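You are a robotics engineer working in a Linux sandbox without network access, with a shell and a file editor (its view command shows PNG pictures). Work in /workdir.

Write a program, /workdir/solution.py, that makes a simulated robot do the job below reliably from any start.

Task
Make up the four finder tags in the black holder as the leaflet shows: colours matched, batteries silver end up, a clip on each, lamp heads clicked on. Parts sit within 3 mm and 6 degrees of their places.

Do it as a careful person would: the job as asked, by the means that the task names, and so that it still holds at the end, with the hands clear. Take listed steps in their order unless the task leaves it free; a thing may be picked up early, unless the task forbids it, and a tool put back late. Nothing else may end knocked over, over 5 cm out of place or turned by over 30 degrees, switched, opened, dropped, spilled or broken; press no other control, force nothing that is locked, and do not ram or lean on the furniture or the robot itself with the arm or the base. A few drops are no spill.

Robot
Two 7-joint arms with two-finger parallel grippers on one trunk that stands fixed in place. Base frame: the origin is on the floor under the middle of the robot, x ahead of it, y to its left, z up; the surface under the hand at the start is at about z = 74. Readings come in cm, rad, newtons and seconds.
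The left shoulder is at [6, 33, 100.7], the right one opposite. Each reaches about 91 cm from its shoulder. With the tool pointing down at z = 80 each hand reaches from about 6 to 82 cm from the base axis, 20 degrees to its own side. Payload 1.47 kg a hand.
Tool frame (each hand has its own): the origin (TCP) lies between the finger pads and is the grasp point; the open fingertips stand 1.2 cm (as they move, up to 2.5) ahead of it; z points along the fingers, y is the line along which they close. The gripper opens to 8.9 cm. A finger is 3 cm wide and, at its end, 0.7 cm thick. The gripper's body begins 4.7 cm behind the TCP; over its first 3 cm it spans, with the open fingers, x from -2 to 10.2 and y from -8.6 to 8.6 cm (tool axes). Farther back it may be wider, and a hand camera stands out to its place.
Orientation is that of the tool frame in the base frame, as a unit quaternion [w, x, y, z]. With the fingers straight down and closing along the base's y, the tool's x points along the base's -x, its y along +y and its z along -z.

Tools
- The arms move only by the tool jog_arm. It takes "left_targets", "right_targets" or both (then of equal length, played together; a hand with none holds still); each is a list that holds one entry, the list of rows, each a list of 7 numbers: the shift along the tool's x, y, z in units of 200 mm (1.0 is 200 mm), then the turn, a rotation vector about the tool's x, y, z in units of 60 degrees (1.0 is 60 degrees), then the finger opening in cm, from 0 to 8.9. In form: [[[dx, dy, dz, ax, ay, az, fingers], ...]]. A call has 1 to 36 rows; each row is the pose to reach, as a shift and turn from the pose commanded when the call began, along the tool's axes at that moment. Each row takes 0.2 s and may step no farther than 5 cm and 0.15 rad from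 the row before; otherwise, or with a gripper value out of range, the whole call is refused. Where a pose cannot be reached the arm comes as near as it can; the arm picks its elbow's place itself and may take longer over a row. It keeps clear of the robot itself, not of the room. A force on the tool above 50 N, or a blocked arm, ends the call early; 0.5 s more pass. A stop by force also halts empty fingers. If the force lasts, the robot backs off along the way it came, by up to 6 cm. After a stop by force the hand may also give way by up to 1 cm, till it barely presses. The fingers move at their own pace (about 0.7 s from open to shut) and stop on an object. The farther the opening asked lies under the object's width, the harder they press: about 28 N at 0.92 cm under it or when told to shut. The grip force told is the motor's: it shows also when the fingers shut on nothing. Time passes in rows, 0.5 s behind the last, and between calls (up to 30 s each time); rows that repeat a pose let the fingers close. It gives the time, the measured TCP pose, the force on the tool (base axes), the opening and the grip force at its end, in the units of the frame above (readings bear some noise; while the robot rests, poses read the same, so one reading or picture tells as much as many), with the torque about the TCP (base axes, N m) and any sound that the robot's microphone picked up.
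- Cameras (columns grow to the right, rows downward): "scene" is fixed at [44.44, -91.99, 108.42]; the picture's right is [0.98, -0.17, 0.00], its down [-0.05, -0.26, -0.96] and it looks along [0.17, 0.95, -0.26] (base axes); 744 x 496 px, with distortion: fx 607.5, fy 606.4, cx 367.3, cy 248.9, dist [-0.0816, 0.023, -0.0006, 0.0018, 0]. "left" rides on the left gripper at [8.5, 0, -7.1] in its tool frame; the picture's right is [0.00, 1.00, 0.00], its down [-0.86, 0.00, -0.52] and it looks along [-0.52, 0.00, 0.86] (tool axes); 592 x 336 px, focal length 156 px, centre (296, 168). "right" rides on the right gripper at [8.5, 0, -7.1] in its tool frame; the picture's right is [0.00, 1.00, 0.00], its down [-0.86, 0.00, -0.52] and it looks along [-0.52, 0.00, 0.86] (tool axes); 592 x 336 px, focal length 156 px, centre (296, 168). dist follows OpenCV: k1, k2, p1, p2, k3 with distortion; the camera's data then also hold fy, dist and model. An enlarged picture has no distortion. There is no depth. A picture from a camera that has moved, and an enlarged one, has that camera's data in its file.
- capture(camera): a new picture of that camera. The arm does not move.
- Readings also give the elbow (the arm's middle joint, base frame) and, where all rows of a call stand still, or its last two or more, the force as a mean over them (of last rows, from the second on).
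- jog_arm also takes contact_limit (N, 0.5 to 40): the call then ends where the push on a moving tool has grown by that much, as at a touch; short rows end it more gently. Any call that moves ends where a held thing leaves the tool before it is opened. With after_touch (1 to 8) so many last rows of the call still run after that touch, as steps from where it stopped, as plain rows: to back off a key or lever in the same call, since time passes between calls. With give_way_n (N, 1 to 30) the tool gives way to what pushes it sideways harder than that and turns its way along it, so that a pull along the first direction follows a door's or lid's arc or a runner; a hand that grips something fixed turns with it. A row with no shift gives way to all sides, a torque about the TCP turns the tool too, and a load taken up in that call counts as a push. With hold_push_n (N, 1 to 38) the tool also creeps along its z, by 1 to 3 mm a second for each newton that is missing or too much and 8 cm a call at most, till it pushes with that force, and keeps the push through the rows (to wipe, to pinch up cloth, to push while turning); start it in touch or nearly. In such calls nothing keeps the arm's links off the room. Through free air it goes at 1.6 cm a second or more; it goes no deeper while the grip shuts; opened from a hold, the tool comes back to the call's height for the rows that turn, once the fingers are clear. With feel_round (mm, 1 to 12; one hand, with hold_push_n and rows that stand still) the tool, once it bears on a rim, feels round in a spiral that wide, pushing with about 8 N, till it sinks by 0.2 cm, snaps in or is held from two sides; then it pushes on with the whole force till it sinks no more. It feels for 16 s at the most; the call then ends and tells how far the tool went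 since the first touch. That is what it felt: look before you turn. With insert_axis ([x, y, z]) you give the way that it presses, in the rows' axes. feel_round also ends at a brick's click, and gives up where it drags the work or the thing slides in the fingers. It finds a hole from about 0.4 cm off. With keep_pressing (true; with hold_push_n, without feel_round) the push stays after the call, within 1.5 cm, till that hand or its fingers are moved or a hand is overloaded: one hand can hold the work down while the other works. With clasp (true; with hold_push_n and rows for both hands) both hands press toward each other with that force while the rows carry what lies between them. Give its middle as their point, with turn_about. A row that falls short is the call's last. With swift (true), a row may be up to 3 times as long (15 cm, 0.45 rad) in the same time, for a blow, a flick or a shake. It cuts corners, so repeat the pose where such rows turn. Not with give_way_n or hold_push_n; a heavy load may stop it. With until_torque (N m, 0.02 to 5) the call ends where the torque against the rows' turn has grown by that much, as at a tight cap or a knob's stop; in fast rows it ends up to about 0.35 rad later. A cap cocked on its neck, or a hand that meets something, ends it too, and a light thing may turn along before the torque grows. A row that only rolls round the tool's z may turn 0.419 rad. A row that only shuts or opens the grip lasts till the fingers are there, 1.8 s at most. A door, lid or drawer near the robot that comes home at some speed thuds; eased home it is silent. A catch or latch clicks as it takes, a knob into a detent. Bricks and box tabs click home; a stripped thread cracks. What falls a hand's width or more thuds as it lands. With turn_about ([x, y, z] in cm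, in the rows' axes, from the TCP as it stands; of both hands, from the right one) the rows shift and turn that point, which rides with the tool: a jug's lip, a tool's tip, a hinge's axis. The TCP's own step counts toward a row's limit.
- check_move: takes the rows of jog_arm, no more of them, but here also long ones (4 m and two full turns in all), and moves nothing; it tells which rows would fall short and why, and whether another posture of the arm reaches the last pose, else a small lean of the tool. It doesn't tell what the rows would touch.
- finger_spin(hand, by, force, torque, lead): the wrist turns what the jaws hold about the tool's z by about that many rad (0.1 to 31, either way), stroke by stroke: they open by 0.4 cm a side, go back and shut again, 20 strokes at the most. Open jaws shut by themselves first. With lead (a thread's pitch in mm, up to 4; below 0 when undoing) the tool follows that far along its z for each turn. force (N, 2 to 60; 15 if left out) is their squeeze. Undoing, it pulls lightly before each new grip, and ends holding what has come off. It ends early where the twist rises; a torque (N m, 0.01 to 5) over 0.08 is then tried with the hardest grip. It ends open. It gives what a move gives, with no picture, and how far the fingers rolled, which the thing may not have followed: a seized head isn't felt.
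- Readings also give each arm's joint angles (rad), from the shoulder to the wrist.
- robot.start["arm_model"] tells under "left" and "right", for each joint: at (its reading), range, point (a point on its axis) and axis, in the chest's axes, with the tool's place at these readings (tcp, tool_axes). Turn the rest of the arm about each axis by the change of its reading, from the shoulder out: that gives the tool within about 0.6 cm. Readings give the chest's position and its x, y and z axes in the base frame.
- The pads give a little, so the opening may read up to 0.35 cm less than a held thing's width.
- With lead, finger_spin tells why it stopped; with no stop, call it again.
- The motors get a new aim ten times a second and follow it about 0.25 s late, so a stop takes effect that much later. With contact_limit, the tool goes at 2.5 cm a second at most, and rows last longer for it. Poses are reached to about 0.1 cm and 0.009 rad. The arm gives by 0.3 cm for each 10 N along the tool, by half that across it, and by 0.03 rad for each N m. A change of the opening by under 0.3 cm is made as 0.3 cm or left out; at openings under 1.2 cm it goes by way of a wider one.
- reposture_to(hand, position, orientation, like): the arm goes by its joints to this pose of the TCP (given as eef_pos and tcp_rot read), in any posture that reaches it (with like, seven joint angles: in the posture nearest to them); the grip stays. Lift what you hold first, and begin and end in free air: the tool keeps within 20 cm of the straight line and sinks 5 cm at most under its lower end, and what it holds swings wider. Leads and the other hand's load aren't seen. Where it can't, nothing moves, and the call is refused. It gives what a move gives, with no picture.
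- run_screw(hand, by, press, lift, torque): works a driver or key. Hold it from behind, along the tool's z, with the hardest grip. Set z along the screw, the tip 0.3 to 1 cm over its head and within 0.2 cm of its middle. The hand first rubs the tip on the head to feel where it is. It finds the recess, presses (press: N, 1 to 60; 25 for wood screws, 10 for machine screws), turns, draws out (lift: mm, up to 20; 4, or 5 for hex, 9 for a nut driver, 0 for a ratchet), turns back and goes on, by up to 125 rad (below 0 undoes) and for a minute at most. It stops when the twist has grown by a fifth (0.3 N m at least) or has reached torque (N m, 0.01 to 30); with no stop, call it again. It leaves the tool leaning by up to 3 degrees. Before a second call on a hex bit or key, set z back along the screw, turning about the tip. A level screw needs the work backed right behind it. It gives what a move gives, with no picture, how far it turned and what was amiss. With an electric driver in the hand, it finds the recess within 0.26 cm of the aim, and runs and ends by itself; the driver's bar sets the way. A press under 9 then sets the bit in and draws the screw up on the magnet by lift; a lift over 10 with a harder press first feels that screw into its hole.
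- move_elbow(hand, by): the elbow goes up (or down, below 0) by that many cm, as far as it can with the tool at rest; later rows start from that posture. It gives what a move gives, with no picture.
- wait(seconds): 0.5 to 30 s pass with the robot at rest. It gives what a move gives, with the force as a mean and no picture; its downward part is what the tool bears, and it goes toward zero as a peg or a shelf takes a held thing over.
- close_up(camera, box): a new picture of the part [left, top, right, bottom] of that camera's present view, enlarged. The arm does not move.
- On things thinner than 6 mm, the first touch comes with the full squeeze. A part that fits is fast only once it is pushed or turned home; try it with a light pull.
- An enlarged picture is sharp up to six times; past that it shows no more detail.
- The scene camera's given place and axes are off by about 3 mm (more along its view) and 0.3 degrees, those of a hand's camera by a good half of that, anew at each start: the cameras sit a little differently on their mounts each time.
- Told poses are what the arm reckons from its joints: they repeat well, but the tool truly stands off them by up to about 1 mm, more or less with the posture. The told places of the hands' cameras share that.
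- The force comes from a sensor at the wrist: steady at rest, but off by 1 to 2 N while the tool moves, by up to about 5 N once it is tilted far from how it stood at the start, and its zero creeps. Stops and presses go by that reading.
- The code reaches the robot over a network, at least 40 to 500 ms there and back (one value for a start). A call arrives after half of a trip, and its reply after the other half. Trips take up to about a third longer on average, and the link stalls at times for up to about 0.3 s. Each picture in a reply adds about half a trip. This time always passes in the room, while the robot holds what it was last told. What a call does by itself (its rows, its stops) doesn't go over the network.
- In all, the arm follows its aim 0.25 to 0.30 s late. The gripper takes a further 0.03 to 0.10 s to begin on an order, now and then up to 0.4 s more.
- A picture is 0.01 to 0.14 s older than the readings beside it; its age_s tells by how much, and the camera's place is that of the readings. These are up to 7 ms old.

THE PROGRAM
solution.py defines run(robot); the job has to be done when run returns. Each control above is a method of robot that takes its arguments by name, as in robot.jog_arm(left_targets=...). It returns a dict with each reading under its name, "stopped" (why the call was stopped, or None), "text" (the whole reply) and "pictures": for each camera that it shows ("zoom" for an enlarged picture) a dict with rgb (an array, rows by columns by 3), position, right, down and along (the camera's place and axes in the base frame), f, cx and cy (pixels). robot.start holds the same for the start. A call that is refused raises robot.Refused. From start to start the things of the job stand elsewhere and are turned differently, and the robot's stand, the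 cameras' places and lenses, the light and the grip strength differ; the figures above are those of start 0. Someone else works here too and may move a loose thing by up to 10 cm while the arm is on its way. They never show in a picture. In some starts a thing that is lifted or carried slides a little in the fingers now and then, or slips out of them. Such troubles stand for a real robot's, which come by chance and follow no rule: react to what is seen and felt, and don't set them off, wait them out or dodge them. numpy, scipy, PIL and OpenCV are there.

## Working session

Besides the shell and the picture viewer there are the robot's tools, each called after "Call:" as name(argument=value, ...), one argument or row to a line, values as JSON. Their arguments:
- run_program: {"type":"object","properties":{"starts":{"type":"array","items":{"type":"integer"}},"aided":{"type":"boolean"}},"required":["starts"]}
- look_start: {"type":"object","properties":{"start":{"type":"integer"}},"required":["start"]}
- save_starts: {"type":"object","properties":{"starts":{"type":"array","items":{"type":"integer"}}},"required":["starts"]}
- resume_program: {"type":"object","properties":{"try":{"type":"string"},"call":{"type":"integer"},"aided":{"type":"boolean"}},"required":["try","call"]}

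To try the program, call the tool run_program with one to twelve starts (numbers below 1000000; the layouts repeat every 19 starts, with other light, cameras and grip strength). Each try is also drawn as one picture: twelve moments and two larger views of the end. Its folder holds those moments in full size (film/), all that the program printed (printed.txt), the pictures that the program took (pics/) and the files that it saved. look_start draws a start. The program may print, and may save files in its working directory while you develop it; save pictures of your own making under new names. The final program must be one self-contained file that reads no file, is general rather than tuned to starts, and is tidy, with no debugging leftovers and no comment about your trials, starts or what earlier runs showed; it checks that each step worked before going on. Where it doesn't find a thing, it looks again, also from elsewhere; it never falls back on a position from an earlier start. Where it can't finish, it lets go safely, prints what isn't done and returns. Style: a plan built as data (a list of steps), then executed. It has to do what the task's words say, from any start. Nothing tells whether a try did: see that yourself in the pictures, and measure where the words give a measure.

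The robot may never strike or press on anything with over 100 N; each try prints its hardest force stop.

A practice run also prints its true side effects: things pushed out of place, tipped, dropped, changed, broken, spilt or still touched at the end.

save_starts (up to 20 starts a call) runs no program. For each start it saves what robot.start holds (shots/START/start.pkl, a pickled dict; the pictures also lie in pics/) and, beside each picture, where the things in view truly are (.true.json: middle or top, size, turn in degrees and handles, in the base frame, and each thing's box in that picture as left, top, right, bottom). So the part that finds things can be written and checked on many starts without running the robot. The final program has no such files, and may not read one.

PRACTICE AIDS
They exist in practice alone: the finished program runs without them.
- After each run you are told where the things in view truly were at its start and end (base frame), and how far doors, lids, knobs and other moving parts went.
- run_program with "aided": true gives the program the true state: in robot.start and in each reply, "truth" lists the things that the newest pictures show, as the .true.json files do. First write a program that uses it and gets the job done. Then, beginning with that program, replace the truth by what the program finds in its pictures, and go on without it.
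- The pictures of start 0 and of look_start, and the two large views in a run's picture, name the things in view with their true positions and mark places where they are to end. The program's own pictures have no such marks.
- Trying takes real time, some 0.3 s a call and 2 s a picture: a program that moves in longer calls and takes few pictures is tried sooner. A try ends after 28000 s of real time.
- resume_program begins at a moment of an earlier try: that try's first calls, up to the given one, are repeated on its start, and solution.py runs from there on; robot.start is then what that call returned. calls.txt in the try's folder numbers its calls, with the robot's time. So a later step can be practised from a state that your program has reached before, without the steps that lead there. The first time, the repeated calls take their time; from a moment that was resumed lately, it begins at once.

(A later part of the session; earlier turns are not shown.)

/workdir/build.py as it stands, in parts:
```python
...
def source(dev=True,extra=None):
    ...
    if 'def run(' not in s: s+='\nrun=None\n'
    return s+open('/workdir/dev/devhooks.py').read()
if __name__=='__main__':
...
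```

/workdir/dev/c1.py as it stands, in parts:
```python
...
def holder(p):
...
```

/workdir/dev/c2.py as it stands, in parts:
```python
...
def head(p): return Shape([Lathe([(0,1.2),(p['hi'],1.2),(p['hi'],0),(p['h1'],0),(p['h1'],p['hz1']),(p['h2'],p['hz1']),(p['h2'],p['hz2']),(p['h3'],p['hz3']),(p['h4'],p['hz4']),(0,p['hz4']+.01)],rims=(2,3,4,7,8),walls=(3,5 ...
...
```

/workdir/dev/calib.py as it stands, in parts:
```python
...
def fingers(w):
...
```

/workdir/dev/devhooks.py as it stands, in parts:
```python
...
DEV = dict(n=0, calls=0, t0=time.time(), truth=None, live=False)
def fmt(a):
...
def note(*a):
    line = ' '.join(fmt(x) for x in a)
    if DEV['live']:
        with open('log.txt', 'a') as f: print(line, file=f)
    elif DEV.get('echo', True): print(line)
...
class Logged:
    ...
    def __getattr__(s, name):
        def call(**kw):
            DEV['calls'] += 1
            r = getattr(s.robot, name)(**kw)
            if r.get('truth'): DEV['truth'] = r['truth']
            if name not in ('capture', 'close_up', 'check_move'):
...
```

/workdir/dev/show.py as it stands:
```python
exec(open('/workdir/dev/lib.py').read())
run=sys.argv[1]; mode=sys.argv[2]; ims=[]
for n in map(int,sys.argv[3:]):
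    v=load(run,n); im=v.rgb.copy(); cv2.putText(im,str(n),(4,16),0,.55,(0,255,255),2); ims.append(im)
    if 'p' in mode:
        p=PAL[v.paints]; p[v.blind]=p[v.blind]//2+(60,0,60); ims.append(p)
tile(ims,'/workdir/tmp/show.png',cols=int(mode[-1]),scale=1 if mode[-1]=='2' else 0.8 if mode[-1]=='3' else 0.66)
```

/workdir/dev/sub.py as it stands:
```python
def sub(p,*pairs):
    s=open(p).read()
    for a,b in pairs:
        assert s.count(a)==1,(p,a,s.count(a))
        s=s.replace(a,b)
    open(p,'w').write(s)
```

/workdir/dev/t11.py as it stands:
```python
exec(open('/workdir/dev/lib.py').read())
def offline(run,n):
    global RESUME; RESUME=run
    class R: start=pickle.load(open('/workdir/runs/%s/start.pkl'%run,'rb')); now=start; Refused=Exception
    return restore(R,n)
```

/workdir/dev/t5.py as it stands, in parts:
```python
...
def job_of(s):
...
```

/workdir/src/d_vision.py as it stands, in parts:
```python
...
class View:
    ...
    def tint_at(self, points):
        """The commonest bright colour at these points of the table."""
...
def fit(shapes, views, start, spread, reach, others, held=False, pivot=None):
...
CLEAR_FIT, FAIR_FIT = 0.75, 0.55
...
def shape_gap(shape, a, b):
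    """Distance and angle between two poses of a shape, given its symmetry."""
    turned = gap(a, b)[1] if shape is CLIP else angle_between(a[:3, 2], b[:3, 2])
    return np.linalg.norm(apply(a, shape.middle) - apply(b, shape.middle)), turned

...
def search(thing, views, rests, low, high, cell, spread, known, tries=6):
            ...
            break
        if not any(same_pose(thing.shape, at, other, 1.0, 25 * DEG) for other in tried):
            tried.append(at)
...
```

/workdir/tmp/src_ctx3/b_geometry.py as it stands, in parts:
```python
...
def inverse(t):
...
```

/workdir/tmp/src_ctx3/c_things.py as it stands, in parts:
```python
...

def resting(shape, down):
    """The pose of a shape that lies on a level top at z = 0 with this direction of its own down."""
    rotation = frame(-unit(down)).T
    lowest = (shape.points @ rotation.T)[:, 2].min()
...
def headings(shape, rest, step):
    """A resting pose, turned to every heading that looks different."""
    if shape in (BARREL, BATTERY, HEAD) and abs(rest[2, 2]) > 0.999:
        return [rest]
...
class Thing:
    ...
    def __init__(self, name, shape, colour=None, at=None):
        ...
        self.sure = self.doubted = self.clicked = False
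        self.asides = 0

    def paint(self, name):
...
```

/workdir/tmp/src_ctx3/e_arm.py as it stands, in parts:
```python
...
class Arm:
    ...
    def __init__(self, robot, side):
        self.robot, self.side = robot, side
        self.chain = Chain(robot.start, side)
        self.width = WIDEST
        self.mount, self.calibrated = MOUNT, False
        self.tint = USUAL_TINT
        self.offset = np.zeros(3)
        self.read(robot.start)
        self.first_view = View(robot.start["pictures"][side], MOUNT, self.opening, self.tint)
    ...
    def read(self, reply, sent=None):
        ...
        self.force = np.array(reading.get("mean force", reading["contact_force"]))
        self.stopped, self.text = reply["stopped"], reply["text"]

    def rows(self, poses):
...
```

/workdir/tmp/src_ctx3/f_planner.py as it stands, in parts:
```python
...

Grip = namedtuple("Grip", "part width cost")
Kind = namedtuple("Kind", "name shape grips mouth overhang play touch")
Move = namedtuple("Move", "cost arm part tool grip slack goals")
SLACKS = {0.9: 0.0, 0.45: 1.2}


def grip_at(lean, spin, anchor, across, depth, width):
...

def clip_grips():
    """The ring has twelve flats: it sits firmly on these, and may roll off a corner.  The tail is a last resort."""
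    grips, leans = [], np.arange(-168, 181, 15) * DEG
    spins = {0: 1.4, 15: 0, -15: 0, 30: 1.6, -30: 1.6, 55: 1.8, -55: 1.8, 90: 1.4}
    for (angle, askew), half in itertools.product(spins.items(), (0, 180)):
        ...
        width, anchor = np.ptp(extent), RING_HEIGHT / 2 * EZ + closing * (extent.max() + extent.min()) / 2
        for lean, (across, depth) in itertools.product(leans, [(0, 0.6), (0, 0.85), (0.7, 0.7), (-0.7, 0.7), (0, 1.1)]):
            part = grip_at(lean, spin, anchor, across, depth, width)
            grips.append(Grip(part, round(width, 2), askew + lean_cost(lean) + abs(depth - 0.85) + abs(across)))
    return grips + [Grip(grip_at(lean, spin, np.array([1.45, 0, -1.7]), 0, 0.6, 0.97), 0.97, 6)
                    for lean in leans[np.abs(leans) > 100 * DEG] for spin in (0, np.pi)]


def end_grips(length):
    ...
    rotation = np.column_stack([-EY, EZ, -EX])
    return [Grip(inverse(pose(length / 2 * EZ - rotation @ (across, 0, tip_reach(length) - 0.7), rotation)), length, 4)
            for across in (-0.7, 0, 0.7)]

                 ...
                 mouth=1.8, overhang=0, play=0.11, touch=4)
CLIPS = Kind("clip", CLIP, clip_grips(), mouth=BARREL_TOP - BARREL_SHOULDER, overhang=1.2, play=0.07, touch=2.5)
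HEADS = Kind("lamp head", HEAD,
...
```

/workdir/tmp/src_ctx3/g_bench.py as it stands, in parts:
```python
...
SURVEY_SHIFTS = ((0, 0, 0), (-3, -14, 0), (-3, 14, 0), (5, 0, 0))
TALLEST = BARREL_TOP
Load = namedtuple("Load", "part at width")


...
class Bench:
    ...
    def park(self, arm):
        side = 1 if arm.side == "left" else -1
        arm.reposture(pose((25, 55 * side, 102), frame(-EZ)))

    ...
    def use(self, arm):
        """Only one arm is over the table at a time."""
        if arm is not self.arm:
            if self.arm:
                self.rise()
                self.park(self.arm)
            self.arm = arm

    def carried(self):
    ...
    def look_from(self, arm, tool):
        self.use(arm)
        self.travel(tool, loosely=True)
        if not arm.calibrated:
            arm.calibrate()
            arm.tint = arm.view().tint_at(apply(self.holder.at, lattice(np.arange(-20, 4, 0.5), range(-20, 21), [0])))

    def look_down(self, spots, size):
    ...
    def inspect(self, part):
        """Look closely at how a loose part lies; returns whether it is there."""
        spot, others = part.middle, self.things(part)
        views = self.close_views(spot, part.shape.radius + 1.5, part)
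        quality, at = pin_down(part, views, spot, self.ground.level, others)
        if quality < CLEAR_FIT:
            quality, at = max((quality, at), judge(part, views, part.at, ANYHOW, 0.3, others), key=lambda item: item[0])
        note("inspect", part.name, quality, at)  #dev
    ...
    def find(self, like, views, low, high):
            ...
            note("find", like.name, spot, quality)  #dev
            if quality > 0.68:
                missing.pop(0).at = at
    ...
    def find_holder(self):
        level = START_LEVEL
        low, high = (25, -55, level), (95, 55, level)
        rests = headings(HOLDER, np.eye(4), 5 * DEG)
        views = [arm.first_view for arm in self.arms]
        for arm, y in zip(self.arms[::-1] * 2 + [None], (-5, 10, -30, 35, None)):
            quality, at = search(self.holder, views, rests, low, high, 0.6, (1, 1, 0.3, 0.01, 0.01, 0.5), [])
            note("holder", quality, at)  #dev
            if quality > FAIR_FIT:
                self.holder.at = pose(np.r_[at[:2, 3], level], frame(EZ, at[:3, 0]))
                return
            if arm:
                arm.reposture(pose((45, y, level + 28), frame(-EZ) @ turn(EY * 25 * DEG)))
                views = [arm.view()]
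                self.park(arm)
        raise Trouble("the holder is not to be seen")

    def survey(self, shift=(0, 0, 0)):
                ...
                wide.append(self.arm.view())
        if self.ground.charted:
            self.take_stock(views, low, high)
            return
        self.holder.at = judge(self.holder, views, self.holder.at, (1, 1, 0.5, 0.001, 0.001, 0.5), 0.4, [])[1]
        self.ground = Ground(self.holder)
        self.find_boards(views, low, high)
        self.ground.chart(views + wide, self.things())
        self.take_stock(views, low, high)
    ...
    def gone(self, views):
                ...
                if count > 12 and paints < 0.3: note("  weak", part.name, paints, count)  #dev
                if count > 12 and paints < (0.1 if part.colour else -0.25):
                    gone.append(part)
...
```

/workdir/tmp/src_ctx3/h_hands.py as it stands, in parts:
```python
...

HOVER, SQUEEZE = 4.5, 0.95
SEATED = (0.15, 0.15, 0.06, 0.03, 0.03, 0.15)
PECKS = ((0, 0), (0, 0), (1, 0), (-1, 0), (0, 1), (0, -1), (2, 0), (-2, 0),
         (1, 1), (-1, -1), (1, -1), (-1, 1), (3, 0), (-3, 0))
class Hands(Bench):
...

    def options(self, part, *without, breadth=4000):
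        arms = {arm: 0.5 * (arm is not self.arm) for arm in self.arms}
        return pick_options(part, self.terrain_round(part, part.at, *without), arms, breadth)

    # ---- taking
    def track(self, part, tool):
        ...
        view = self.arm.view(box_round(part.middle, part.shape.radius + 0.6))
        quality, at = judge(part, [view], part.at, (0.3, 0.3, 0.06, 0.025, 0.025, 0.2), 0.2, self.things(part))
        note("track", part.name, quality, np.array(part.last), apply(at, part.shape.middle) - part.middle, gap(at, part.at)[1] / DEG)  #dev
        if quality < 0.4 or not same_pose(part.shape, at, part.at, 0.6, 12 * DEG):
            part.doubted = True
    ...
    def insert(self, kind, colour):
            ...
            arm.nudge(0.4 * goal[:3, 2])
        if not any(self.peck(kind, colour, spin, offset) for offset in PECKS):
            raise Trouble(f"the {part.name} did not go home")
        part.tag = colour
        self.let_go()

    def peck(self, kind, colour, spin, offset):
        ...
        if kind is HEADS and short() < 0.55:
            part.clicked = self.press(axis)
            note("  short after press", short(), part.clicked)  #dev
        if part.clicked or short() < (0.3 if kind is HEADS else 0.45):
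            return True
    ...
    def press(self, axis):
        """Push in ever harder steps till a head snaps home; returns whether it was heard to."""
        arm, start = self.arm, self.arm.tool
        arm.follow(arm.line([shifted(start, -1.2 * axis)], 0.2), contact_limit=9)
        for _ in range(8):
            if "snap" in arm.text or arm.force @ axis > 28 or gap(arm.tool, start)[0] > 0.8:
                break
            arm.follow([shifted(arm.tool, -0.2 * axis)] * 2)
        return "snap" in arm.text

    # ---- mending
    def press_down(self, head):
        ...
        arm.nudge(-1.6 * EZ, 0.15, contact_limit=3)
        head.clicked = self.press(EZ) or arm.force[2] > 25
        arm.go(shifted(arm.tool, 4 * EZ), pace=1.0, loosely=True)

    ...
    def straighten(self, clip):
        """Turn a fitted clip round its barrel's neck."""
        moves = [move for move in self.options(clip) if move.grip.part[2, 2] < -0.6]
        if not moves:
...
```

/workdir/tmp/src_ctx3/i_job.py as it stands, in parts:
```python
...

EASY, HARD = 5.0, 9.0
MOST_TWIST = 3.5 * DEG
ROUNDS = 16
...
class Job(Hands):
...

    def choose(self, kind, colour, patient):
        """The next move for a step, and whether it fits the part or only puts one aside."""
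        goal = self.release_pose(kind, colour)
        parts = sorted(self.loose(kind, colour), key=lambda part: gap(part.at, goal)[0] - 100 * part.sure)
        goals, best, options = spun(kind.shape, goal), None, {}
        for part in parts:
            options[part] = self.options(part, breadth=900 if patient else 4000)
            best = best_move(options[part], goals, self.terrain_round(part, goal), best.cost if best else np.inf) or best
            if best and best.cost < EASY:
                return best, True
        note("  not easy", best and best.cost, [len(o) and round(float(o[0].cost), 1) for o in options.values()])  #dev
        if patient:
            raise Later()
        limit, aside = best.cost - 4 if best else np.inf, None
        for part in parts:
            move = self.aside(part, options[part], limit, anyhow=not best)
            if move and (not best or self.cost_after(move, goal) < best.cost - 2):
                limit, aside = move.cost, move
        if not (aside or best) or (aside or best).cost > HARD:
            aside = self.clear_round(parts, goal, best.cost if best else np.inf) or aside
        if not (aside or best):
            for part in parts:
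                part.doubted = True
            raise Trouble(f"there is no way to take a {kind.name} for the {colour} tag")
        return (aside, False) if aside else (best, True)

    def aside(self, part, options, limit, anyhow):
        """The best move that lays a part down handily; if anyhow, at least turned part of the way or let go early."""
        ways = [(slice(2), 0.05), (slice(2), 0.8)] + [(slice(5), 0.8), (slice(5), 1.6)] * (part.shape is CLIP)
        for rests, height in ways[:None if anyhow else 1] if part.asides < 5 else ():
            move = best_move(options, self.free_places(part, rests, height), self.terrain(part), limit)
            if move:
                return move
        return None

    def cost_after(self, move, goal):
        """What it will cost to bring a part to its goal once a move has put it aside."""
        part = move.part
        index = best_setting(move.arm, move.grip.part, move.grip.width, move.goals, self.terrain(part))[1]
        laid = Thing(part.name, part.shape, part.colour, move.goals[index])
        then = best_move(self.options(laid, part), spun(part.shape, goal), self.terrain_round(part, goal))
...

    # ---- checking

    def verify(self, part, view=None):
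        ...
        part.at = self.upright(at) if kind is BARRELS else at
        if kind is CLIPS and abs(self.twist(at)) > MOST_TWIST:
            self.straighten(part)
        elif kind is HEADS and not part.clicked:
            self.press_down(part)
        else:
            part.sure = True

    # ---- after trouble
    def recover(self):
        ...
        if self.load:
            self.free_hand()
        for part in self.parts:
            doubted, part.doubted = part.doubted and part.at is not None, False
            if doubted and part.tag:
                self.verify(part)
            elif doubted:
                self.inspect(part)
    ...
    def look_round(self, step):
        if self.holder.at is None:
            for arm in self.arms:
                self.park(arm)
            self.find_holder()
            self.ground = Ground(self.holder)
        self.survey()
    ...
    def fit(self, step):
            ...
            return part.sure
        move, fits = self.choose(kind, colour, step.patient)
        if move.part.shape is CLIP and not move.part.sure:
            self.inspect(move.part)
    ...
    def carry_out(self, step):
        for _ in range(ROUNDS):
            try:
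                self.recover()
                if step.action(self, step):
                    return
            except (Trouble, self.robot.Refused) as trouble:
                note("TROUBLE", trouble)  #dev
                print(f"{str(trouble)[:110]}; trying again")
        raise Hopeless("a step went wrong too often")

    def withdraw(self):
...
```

```bash
cd /workdir && python - <<'E'
exec(open('dev/sub.py').read())
sub('src/d_vision.py',
("turned = gap(a, b)[1] if shape is CLIP else angle_between(a[:3, 2], b[:3, 2])","turned = angle_between(a[:3, 2], b[:3, 2]) if shape in ROUND else gap(a, b)[1]"),
("same_pose(thing.shape, at, other, 1.0, 25 * DEG) for other in tried","same_pose(thing.shape, at, other, 1.0, 1.0 / thing.shape.radius) for other in tried"))
sub('src/c_things.py',
("""

def resting(shape, down):""","""
ROUND = (BARREL, BATTERY, HEAD)
TAG_ROOM = Shape([Block((-1.6, -1.35, 0), (1.35, 1.35, HOLE_FLOOR + BARREL_FLOOR + BATTERY_TOP))])


def resting(shape, down):"""),
("if shape in (BARREL, BATTERY, HEAD) and abs","if shape in ROUND and abs"),
("        self.asides = 0\n","        self.asides = self.mends = 0\n"))
sub('src/e_arm.py',
("""        self.robot, self.side = robot, side
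        self.chain""","""        self.robot, self.side = robot, side
        self.outward = EY if side == "left" else -EY
        self.chain"""),
("        self.offset = np.zeros(3)\n","        self.offset, self.snapped = np.zeros(3), False\n"),
("""        self.stopped, self.text = reply["stopped"], reply["text"]
""","""        self.stopped = reply["stopped"]
        self.snapped |= "snap" in reply["text"]
"""))
sub('src/f_planner.py',
('Grip = namedtuple("Grip", "part width cost")','Grip = namedtuple("Grip", "part width cost rough", defaults=(False,))'),
("SLACKS = {0.9: 0.0, 0.45: 1.2}\n","SLACKS = {0.9: 0.0, 0.45: 1.2}\nCLIP_LEANS = np.arange(-168, 181, 15)\n"),
('''def clip_grips():
    """The ring has twelve flats: it sits firmly on these, and may roll off a corner.  The tail is a last resort."""
    grips, leans = [], np.arange(-168, 181, 15) * DEG
''','''def ring_grips():
    """A clip's ring has twelve flats: it sits firmly on these, and may roll off a corner."""
    holds = [(lean, across, depth) for lean in CLIP_LEANS
             for across, depth in ((0, 0.6), (0, 0.85), (0.7, 0.7), (-0.7, 0.7), (0, 1.1))]
    holds += [(lean, across, 0.22) for lean in (0, 180) for across in (0, 0.7, -0.7)]
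    grips = []
'''),
("""        for lean, (across, depth) in itertools.product(leans, [(0, 0.6), (0, 0.85), (0.7, 0.7), (-0.7, 0.7), (0, 1.1)]):
            part = grip_at(lean, spin, anchor, across, depth, width)
            grips.append(Grip(part, round(width, 2), askew + lean_cost(lean) + abs(depth - 0.85) + abs(across)))
    return grips + [Grip(grip_at(lean, spin, np.array([1.45, 0, -1.7]), 0, 0.6, 0.97), 0.97, 6)
                    for lean in leans[np.abs(leans) > 100 * DEG] for spin in (0, np.pi)]
""",'''        for lean, across, depth in holds:
            cost = askew + lean_cost(lean * DEG) + abs(depth - 0.85) + abs(across)
            grips.append(Grip(grip_at(lean * DEG, spin, anchor, across, depth, width), round(width, 2), cost))
    return grips


def tail_grips(width=0.97):
    """Grips on the edges of a clip's tail, as far as the ring leaves room for the pads."""
    grips, line, ring = [], np.array([(1.45, 0, -2.3), (1.45, 0, 0)]), CLIP.solids[0].corners()
    ring = ring[np.abs(ring[:, 1]) > width / 2 - 0.05]
    for lean, spin, across, depth in itertools.product(CLIP_LEANS * DEG, (0, np.pi), np.arange(-4, 5) * 0.3, (0.3, 0.9)):
        part = grip_at(lean, spin, np.array([1.45, 0, -1.7]), across, depth, width)
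        x, _, z = apply(part, ring).T
        held = bite(part, width, line)
        if held > 0.7 and np.all((np.abs(x) > PAD_HALF_WIDTH + 0.25) | (z > tip_reach(width) + 0.15)):
            grips.append(Grip(part, width, 5 - held, rough=True))
    return grips
'''),
("""    return [Grip(inverse(pose(length / 2 * EZ - rotation @ (across, 0, tip_reach(length) - 0.7), rotation)), length, 4)
            for across in (-0.7, 0, 0.7)]""","""    tools = [pose(length / 2 * EZ - rotation @ (across, 0, tip_reach(length) - 0.7), rotation)
             for across in (-0.7, 0, 0.7)]
    return [Grip(inverse(tool), length, 4, rough=True) for tool in tools]"""),
('CLIPS = Kind("clip", CLIP, clip_grips(), mouth=','CLIPS = Kind("clip", CLIP, ring_grips() + tail_grips(),\n             mouth='))
sub('src/g_bench.py',
("""        side = 1 if arm.side == "left" else -1
        arm.reposture(pose((25, 55 * side, 102), frame(-EZ)))""","""        arm.reposture(pose((25, 0, 102) + 55 * arm.outward, frame(-EZ)))"""),
('''        """Only one arm is over the table at a time."""
        if arm is not self.arm:
            if self.arm:
                self.rise()
                self.park(self.arm)
            self.arm = arm
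''','''        """Only one arm is over the table at a time.  Its camera is calibrated when it first gets there."""
        if arm is self.arm:
            return
        if self.arm:
            self.rise()
            self.park(self.arm)
        self.arm = arm
        if not arm.calibrated:
            self.travel(pose(self.holder.at[:3, 3] + (-17, 0, 22) + 18 * arm.outward, LOOKING_DOWN), loosely=True)
            arm.calibrate()
            arm.tint = arm.view().tint_at(apply(self.holder.at, lattice(np.arange(-20, 4, 0.5), range(-20, 21), [0])))
'''),
("""        self.travel(tool, loosely=True)
        if not arm.calibrated:
            arm.calibrate()
            arm.tint = arm.view().tint_at(apply(self.holder.at, lattice(np.arange(-20, 4, 0.5), range(-20, 21), [0])))
""","""        self.travel(tool, loosely=True)
"""),
("TALLEST = BARREL_TOP\n","TALLEST = BARREL_TOP\nLOOKING_DOWN = frame(-EZ) @ turn(EY * 20 * DEG)\n"),
("""        level = START_LEVEL
        low, high = (25, -55, level), (95, 55, level)
        rests = headings(HOLDER, np.eye(4), 5 * DEG)
        views = [arm.first_view for arm in self.arms]
        for arm, y in zip(self.arms[::-1] * 2 + [None], (-5, 10, -30, 35, None)):
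            quality, at = search(self.holder, views, rests, low, high, 0.6, (1, 1, 0.3, 0.01, 0.01, 0.5), [])
            note("holder", quality, at)  #dev
            if quality > FAIR_FIT:
                self.holder.at = pose(np.r_[at[:2, 3], level], frame(EZ, at[:3, 0]))
                return
            if arm:
                arm.reposture(pose((45, y, level + 28), frame(-EZ) @ turn(EY * 25 * DEG)))
                views = [arm.view()]
                self.park(arm)
        raise Trouble("the holder is not to be seen")
""",'''        """Find the holder roughly in the first pictures, or else in new ones from elsewhere."""
        views = [arm.first_view for arm in self.arms]
        for arm, y in zip(self.arms[::-1] * 2 + [None], (-5, 10, -30, 35, None)):
            if self.place_holder(views, (25, -55), (95, 55)):
                return
            if arm:
                arm.reposture(pose((45, y, START_LEVEL + 28), LOOKING_DOWN))
                views = [arm.view()]
                self.park(arm)
        raise Trouble("the holder is not to be seen")

    def place_holder(self, views, low, high):
        quality, at = search(self.holder, views, headings(HOLDER, np.eye(4), 4 * DEG), np.r_[low[:2], START_LEVEL],
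                             np.r_[high[:2], START_LEVEL], 0.6, (1, 1, 0.3, 0.001, 0.001, 0.5), [])
        note("holder", quality, at)  #dev
        if quality > FAIR_FIT:
            self.holder.at = pose(at[:3, 3], frame(EZ, at[:3, 0]))
        return quality > FAIR_FIT
'''),
("""        if self.ground.charted:
            self.take_stock(views, low, high)
            return
        self.holder.at = judge(self.holder, views, self.holder.at, (1, 1, 0.5, 0.001, 0.001, 0.5), 0.4, [])[1]
""","""        if self.ground.charted:
            self.take_stock(views, low, high)
            return
        if not self.place_holder(views, low, high):
            self.holder.at = None
            raise Trouble("the holder is not where it seemed to be")
"""),
("if count > 12 and paints < (0.1","if count > 22 and paints < (0.1"))
sub('src/h_hands.py',
('''    def options(self, part, *without, breadth=4000):
        arms = {arm: 0.5 * (arm is not self.arm) for arm in self.arms}
        return pick_options(part, self.terrain_round(part, part.at, *without), arms, breadth)
''','''    def options(self, part, *without, breadth=4000, terrain=None):
        arms = {arm: 0.5 * (arm is not self.arm) for arm in self.arms}
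        return pick_options(part, terrain or self.terrain_round(part, part.at, *without), arms, breadth)
'''),
("""        quality, at = judge(part, [view], part.at, (0.3, 0.3, 0.06, 0.025, 0.025, 0.2), 0.2, self.things(part))
        note("track", part.name, quality, np.array(part.last), apply""","""        at, support, count = fit([part.shape], [view], part.at, (0.3, 0.3, 0.06, 0.025, 0.025, 0.2), 0.2, self.things(part))
        note("track", part.name, support, count, apply"""),
("if quality < 0.4 or not same_pose(part.shape, at, part.at, 0.6","if support < 0.4 or not same_pose(part.shape, at, part.at, 0.6"),
("""        if not any(self.peck(kind, colour, spin, offset) for offset in PECKS):
            raise Trouble(f"the {part.name} did not go home")
        part.tag = colour
        self.let_go()
""","""        arm.snapped = False
        if not any(self.peck(kind, colour, spin, offset) for offset in PECKS):
            raise Trouble(f"the {part.name} did not go home")
        part.tag = colour
        self.let_go()
        part.clicked = kind is HEADS and arm.snapped
"""),
("""            part.clicked = self.press(axis)
            note("  short after press", short(), part.clicked)  #dev
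        if part.clicked or short()""","""            self.press(axis)
            note("  short after press", short(), arm.snapped, arm.force)  #dev
        if arm.snapped or short()"""),
('''snaps home; returns whether it was heard to."""''','''snaps home, or slides in the fingers."""'''),
("""        for _ in range(8):
            if "snap" in arm.text or arm.force @ axis > 28 or gap(arm.tool, start)[0] > 0.8:
                break
            arm.follow([shifted(arm.tool, -0.2 * axis)] * 2)
        return "snap" in arm.text
""","""        for _ in range(24):
            if arm.snapped or arm.force @ axis > FIRM_PUSH or (start - arm.tool)[:3, 3] @ axis > 0.8:
                break
            arm.follow([shifted(arm.tool, -0.3 * axis)] * 2)
"""),
("HOVER, SQUEEZE = 4.5, 0.95\n","HOVER, SQUEEZE = 4.5, 0.95\nFIRM_PUSH = 30\n"),
("""        head.clicked = self.press(EZ) or arm.force[2] > 25
""","""        arm.snapped = False
        self.press(EZ)
        note("  pressed down", arm.snapped, arm.force)  #dev
        head.clicked = arm.snapped or arm.force[2] > FIRM_PUSH
"""),
("if move.grip.part[2, 2] < -0.6]","if move.grip.part[2, 2] < -0.6 and not move.grip.rough]"))
s=open('src/i_job.py').read()
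a=s.index('    def choose('); b=s.index('    # ---- checking')
s=s[:a]+'''    def choose(self, kind, colour, patient):
        """The next move for a step, and whether it fits the part or only puts one aside."""
        goal = self.release_pose(kind, colour)
        parts = sorted(self.loose(kind, colour), key=lambda part: gap(part.at, goal)[0] - 100 * part.sure)
        best, options = None, {}
        for part in parts:
            options[part] = self.options(part, breadth=900 if patient else 4000)
            best = self.fitting(part, options[part], goal, best.cost if best else DEAREST) or best
            if best and best.cost < EASY:
                return best, True
        note("  not easy", best and best.cost, [len(o) and round(float(o[0].cost), 1) for o in options.values()])  #dev
        if patient:
            raise Later()
        aside = None
        for part in parts:
            limit = aside.cost if aside else best.cost - 4 if best else DEAREST
            move = self.aside(part, options[part], limit, anyhow=not best)
            if move and (not best or self.cost_after(move, goal) < best.cost - 2):
                aside = move
        cost = (aside or best).cost if aside or best else DEAREST
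        if cost > HARD:
            aside = self.clear_round(parts, goal, cost - 3) or aside
        if not (aside or best):
            for part in parts:
                part.doubted = True
            raise Trouble(f"there is no way to take a {kind.name} for the {colour} tag")
        return (aside, False) if aside else (best, True)

    def fitting(self, part, options, goal, limit):
        """The best move by which a part is fitted straight away."""
        exact = [move for move in options if not move.grip.rough]
        return best_move(exact, spun(part.shape, goal), self.terrain_round(part, goal), limit)

    def aside(self, part, options, limit, anyhow=False):
        """The best move that lays a part down handily; if anyhow, at least turned part of the way or let go early."""
        ways = [(slice(2), 0.05), (slice(2), 0.8)] + [(slice(5), 0.8), (slice(5), 1.6)] * (part.shape is CLIP)
        for rests, height in ways[:None if anyhow else 1] if options and part.asides < 5 else ():
            move = best_move(options, self.free_places(part, rests, height), self.terrain(part), limit)
            if move:
                return move
        return None

    def cost_after(self, move, goal):
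        """What it will cost to bring a part to its goal once a move has put it aside."""
        part = move.part
        index = best_setting(move.arm, move.grip.part, move.grip.width, move.goals, self.terrain(part))[1]
        laid = Thing(part.name, part.shape, part.colour, move.goals[index])
        then = self.fitting(part, self.options(laid, part), goal, DEAREST)
        return then.cost if then else DEAREST

    def neighbours(self, point, radius):
        """The loose parts round a point, the nearest first."""
        distances = {part: np.linalg.norm((part.middle - point)[:2]) for part in self.parts
                     if part.at is not None and not part.tag and part.shape is not BATTERY}
        return sorted((part for part in distances if distances[part] < radius), key=distances.get)

    def clear_round(self, parts, goal, limit):
        """A move that takes away a loose part, if one of these could then be had for less than limit."""
        for part in parts:
            near = [other for other in self.neighbours(part.middle, 8) if other is not part]
            freed = self.options(part, *near) if near else []
            if self.fitting(part, freed, goal, limit) or self.aside(part, freed, limit):
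                for other in near:
                    move = self.aside(other, self.options(other), limit)
                    if move:
                        return move
        return None

    def clear_hole(self, colour, patient):
        """A move that takes away a clip or a head which a tag in this hole would box in."""
        tags = {other: Thing("tag", TAG_ROOM, at=self.holder.at @ pose(HOLE_PLACES[other] * EY))
                for other in COLOURS if other == colour or self.fitted(BARRELS, other)}
        barrels = [part for part in self.parts if part.shape is BARREL]
        for part in self.neighbours(tags[colour].middle, 8):
            if part.shape is not BARREL:
                terrain = Terrain(self.ground, self.things(part, *barrels) + list(tags.values()))
                costs = [move.cost for move in self.options(part, terrain=terrain) if not move.grip.rough]
                cost = min(costs, default=DEAREST)
                note("  near the hole", part.name, cost)  #dev
                move = self.aside(part, self.options(part), cost - 1) if cost > EASY else None
                if move:
                    return move
                if cost > HARD and patient:
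                    raise Later()
        return None

'''+s[b:]
open('src/i_job.py','w').write(s)
sub('src/i_job.py',
("EASY, HARD = 5.0, 9.0\n","EASY, HARD, DEAREST = 5.0, 9.0, 22.0\n"),
("""        if kind is CLIPS and abs(self.twist(at)) > MOST_TWIST:
            self.straighten(part)
        elif kind is HEADS and not part.clicked:
            self.press_down(part)
        else:
            part.sure = True
""","""        twisted = kind is CLIPS and abs(self.twist(at)) > MOST_TWIST and not self.fitted(HEADS, colour)
        part.sure = not twisted and (part.clicked or kind is not HEADS)
        if not part.sure:
            part.mends += 1
            if part.mends > 4:
                raise Hopeless(f"the {part.name} of the {colour} tag can't be set right")
            (self.straighten if twisted else self.press_down)(part)
"""),
("""        move, fits = self.choose(kind, colour, step.patient)
""","""        move = self.clear_hole(colour, step.patient) if kind is BARRELS else None
        move, fits = (move, False) if move else self.choose(kind, colour, step.patient)
"""),
("""        if self.holder.at is None:
            for arm in self.arms:
                self.park(arm)
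""","""        if self.holder.at is None:
            self.arm = None
            for arm in self.arms:
                self.park(arm)
"""),
("""            self.free_hand()
        for part in self.parts:
""","""            self.free_hand()
        if self.holder.doubted:
            self.holder.doubted = self.ground.charted = False
            self.survey()
        for part in self.parts:
"""),
("""        for _ in range(ROUNDS):
            try:
                self.recover()
                if step.action(self, step):
                    return
            except (Trouble, self.robot.Refused) as trouble:
                note("TROUBLE", trouble)  #dev
                print(f"{str(trouble)[:110]}; trying again")
        raise Hopeless("a step went wrong too often")
""","""        troubles = []
        for _ in range(ROUNDS):
            try:
                self.recover()
                if step.action(self, step):
                    return
            except (Trouble, self.robot.Refused) as trouble:
                note("TROUBLE", trouble)  #dev
                troubles.append(str(trouble)[:100])
                if troubles.count(troubles[-1]) > 4:
                    raise Hopeless(troubles[-1]) from trouble
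                print(f"{troubles[-1]}; trying again")
        raise Hopeless("a step went wrong too often")
"""))
sub('dev/devhooks.py',
("""            DEV['calls'] += 1
""","""            DEV['calls'] += 1
            if DEV['calls'] == 1150 or (DEV.get('troubles', 0) > 9 and not DEV.get('cut')): DEV['cut'] = True; raise RuntimeError('dev guard')
"""),
("""    if DEV['live']:
        with open('log.txt'""","""    if line.startswith(('TROUBLE', 'HOPELESS')): DEV['troubles'] = DEV.get('troubles', 0) + (1 if line[0] == 'T' else 10)
    if DEV['live']:
        with open('log.txt'"""))
E
cat > dev/t16.py <<'E'
# planner sim from the state of a real run after its survey: python dev/t16.py RUN[:view]...
exec(open('/workdir/dev/t11.py').read())
DEV['echo']=False
def sim(j,label):
    for kind in (BARRELS,BATTERIES,CLIPS,HEADS):
        o=[]; t0=time.time()
        for patient in(True,False):
            for c in COLOURS:
                for k in range(6):
                    if j.fitted(kind,c): break
                    try:
                        m=j.clear_hole(c,patient) if kind is BARRELS else None
                        m,fits=(m,False) if m else j.choose(kind,c,patient)
                    except Later: break
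                    except (Trouble,Hopeless) as e: o.append('XX '+c); break
                    j.arm=m.arm; g=m.grip.part
                    o.append('%s%s %s %.1f a%d t%d%s%s'%('' if fits else 'ASIDE '+m.part.name+' ',c[0],m.arm.side[0],m.cost,np.degrees(np.arctan2(g[0,2],-g[2,2])),np.degrees(np.arccos(min(-m.tool[2,2],1))),'' if m.slack>.5 else ' tight',' rough' if m.grip.rough else ''))
                    if fits: b,p=j.seat(kind,c); m.part.at=b.at@p; m.part.tag=c
                    else:
                        p=m.part; p.at=m.goals[best_setting(m.arm,g,m.grip.width,m.goals,j.terrain(p))[1]]; p.asides+=1
                        if p.shape is CLIP and p.at[2,2]>.99: r=RESTS[CLIP][0]; p.at=pose(np.r_[p.middle[:2],j.ground.level],turn(EZ*(np.arctan2(p.at[1,0],p.at[0,0])-np.arctan2(r[1,0],r[0,0]))))@r
        hard=[x for x in o if 'XX' in x or 'ASIDE' in x or 'tight' in x or float(x.split()[2])>3.5]
        if hard: print(label,kind.name[:4],' | '.join(hard),'%.0fs'%(time.time()-t0),flush=True)
if __name__=='__main__':
    for a in sys.argv[1:]:
        if a.isdigit():
            exec(open('dev/t5.py').read().split("if __name__")[0].split('\n',1)[1]); j=job_of(int(a))
        else:
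            run,_,n=a.partition(':'); n=int(n) if n else len(glob.glob('runs/%s/v*.pkl'%run))-1; j=offline(run,n)
        j.survey=lambda s:None; sim(j,a)
E
export OMP_NUM_THREADS=1; python -c "
exec(open('dev/lib.py').read()); print(len(CLIPS.grips),sum(g.rough for g in CLIPS.grips))"; (time python dev/t16.py 015_start9:19 0 1 2 3 > tmp/o1) 2>&1 | grep real & python dev/t16.py 4 5 6 7 8 9 > tmp/o2; wait; cat tmp/o1 tmp/o2
```

```text
2296 280
real	2m8.640s
015_start9:19 barr ASIDE clip y l 4.8 a0 t0 | ASIDE clip b r 12.5 a42 t1 tight rough 15s
015_start9:19 clip y r 4.6 a26 t15 | b r 3.6 a42 t0 2s
015_start9:19 lamp r l 4.6 a70 t21 | y r 4.7 a80 t11 | g l 4.5 a80 t11 | ASIDE blue lamp head b l 4.6 a90 t15 | b l 3.6 a80 t11 8s
0 barr ASIDE blue lamp head y l 8.0 a0 t15 rough 11s
0 clip r r 3.6 a42 t0 | y r 3.9 a42 t1 | b r 4.1 a42 t10 2s
0 lamp r r 3.6 a80 t11 | y r 4.2 a70 t21 | g r 3.9 a70 t21 | b r 3.9 a59 t31 5s
1 clip ASIDE clip g r 5.0 a102 t6 | ASIDE clip g l 4.4 a57 t33 | XX blue 9s
1 lamp r l 3.7 a80 t11 | y r 4.7 a80 t11 | g r 3.9 a70 t21 | b l 4.4 a70 t21 3s
2 barr ASIDE yellow lamp head y l 6.0 a0 t1 rough 11s
2 clip r l 4.2 a42 t0 | y l 4.0 a42 t4 | g r 3.9 a42 t0 | b l 3.6 a42 t0 2s
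2 lamp r r 4.3 a80 t11 | y r 3.9 a59 t31 | g r 4.1 a59 t31 | b r 4.5 a59 t31 4s
3 clip y r 4.9 a42 t10 | ASIDE clip g r 4.4 a42 t10 | g l 3.7 a42 t0 | ASIDE clip b r 5.5 a57 t14 7s
3 lamp r r 4.2 a80 t11 | g r 3.9 a59 t31 | y l 5.1 a59 t31 | ASIDE blue lamp head b r 2.0 a90 t1 | b r 3.9 a59 t31 11s
4 clip r r 3.8 a42 t0 | y r 3.6 a42 t1 | g r 3.6 a42 t0 | b r 3.9 a42 t0 1s
4 lamp r r 4.1 a80 t11 | y l 4.6 a80 t11 | ASIDE green lamp head g r 4.0 a90 t1 | g r 3.8 a70 t21 | ASIDE blue lamp head b r 2.6 a90 t1 | b r 3.9 a59 t31 13s
5 clip r l 3.8 a42 t0 | y r 3.9 a42 t1 | b l 3.7 a42 t0 1s
5 lamp y r 4.5 a80 t11 | g l 4.5 a80 t11 | b l 4.0 a80 t11 | ASIDE red lamp head r r 2.2 a90 t1 9s
6 barr ASIDE red lamp head y r 7.3 a0 t1 rough 9s
6 clip r r 4.2 a42 t0 | g r 3.8 a42 t0 | b l 3.8 a42 t0 1s
6 lamp r l 3.8 a70 t21 | y l 4.1 a80 t11 | b l 4.2 a80 t11 | ASIDE green lamp head g l 2.8 a90 t1 | g l 3.8 a80 t11 7s
7 barr ASIDE green lamp head y l 6.1 a0 t1 rough | ASIDE clip g r 12.4 a42 t0 tight rough 8s
7 clip y l 4.4 a42 t0 | g l 3.6 a42 t0 | b r 6.9 a57 t14 3s
7 lamp r l 4.7 a80 t11 | g l 3.6 a80 t11 | b l 4.2 a80 t11 | ASIDE yellow lamp head y r 2.8 a100 t8 | y r 3.6 a80 t11 5s
8 barr ASIDE red lamp head b l 6.9 a0 t1 rough 8s
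8 clip b r 4.5 a42 t0 1s
8 lamp r r 3.7 a80 t11 | y r 4.4 a80 t12 | g r 4.3 a59 t31 | ASIDE blue lamp head b r 1.4 a90 t1 | b r 3.9 a59 t31 9s
9 barr ASIDE clip y l 4.1 a0 t0 | ASIDE clip b r 12.5 a42 t0 tight rough 12s
9 clip r l 5.0 a26 t15 | b l 3.6 a42 t0 1s
9 lamp r l 4.2 a59 t31 | y r 4.8 a80 t11 | g l 4.6 a80 t11 | ASIDE blue lamp head b l 4.6 a90 t15 | b l 3.6 a80 t11 7s
```

```bash
cd /workdir && python - <<'E'
exec(open('dev/sub.py').read())
sub('src/i_job.py',
("""                costs = [move.cost for move in self.options(part, terrain=terrain) if not move.grip.rough]
                cost = min(costs, default=DEAREST)
                note("  near the hole", part.name, cost)  #dev
                move = self.aside(part, self.options(part), cost - 1) if cost > EASY else None
                if move:
                    return move
                if cost > HARD and patient:
""","""                later = self.aside(part, self.options(part, terrain=terrain), DEAREST)
                cost = later.cost if later else DEAREST
                note("  near the hole", part.name, cost)  #dev
                move = self.aside(part, self.options(part), cost - 1.5) if cost > EASY else None
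                if move:
                    return move
                if not later and patient:
"""))
E
cat > dev/t17.py <<'E'
exec(open('dev/t5.py').read().split("if __name__")[0])
j=job_of(1)
for p in j.parts:
    if p.shape is BARREL: p.at=None
for p in j.parts:
    if p.shape is CLIP:
        o=j.options(p); print(fmt(p.at),len(o),[(round(float(m.cost),1),m.grip.rough) for m in o[:3]], [(m.cost if m else None) for m in (j.aside(p,o,22,True),)])
E
python dev/t17.py; python dev/show.py runs/007_start1 n2 6 10
```

```text
[46.16 1.510 74.87]z[-0.315 0.601 0.734]x[0.338 -0.652 0.679] 70 [(3.1, False), (3.3, False), (3.6, False)] [np.float64(3.564375346647201)]
[52.63 -24.31 74.88]z[0.393 -0.554 0.734]x[-0.427 0.596 0.680] 41 [(3.0, False), (3.2, False), (3.3, False)] [np.float64(3.5661948352367587)]
[64.23 -14.66 75.51]z[0.914 -0.271 -0.302]x[0.091 0.863 -0.497] 8 [(5.4, False), (5.8, False), (7.3, False)] [np.float64(5.49541057787856)]
[72.28 29.21 75.99]z[-0.988 0.131 0.077]x[-0.083 -0.041 -0.996] 63 [(32.0, False), (32.7, False), (32.9, False)] [None]
```

View /workdir/tmp/show.png

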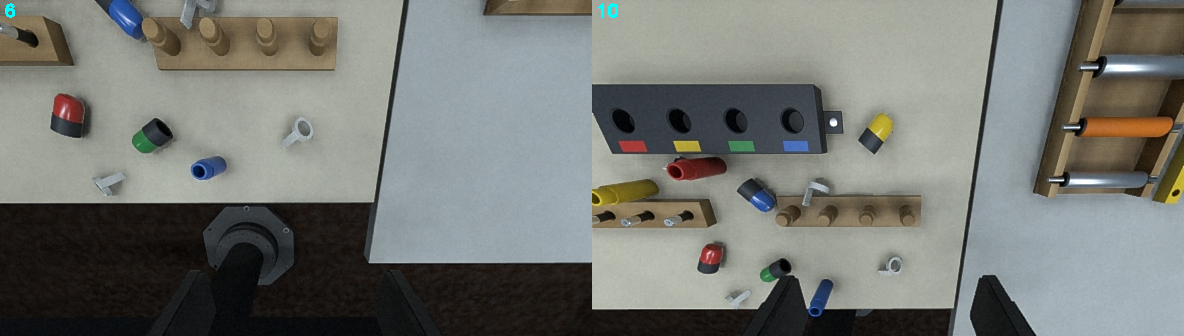

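```bash
cd /workdir && python - <<'E'
exec(open('dev/sub.py').read())
sub('src/g_bench.py',
("if quality > 0.68:","if quality > CLEAR_FIT:"),
("""        spot, others = part.middle, self.things(part)
        views = self.close_views(spot, part.shape.radius + 1.5, part)
        quality, at = pin_down(part, views, spot, self.ground.level, others)
        if quality < CLEAR_FIT:
""","""        spot, others, views = part.middle, self.things(part), []
        with contextlib.suppress(OutOfReach):
            views = self.close_views(spot, part.shape.radius + 1.5, part)
        quality, at = pin_down(part, views, spot, self.ground.level, others)
        if views and quality < CLEAR_FIT:
"""))
E
python build.py dev
```

```text
dev 2268 lines
```

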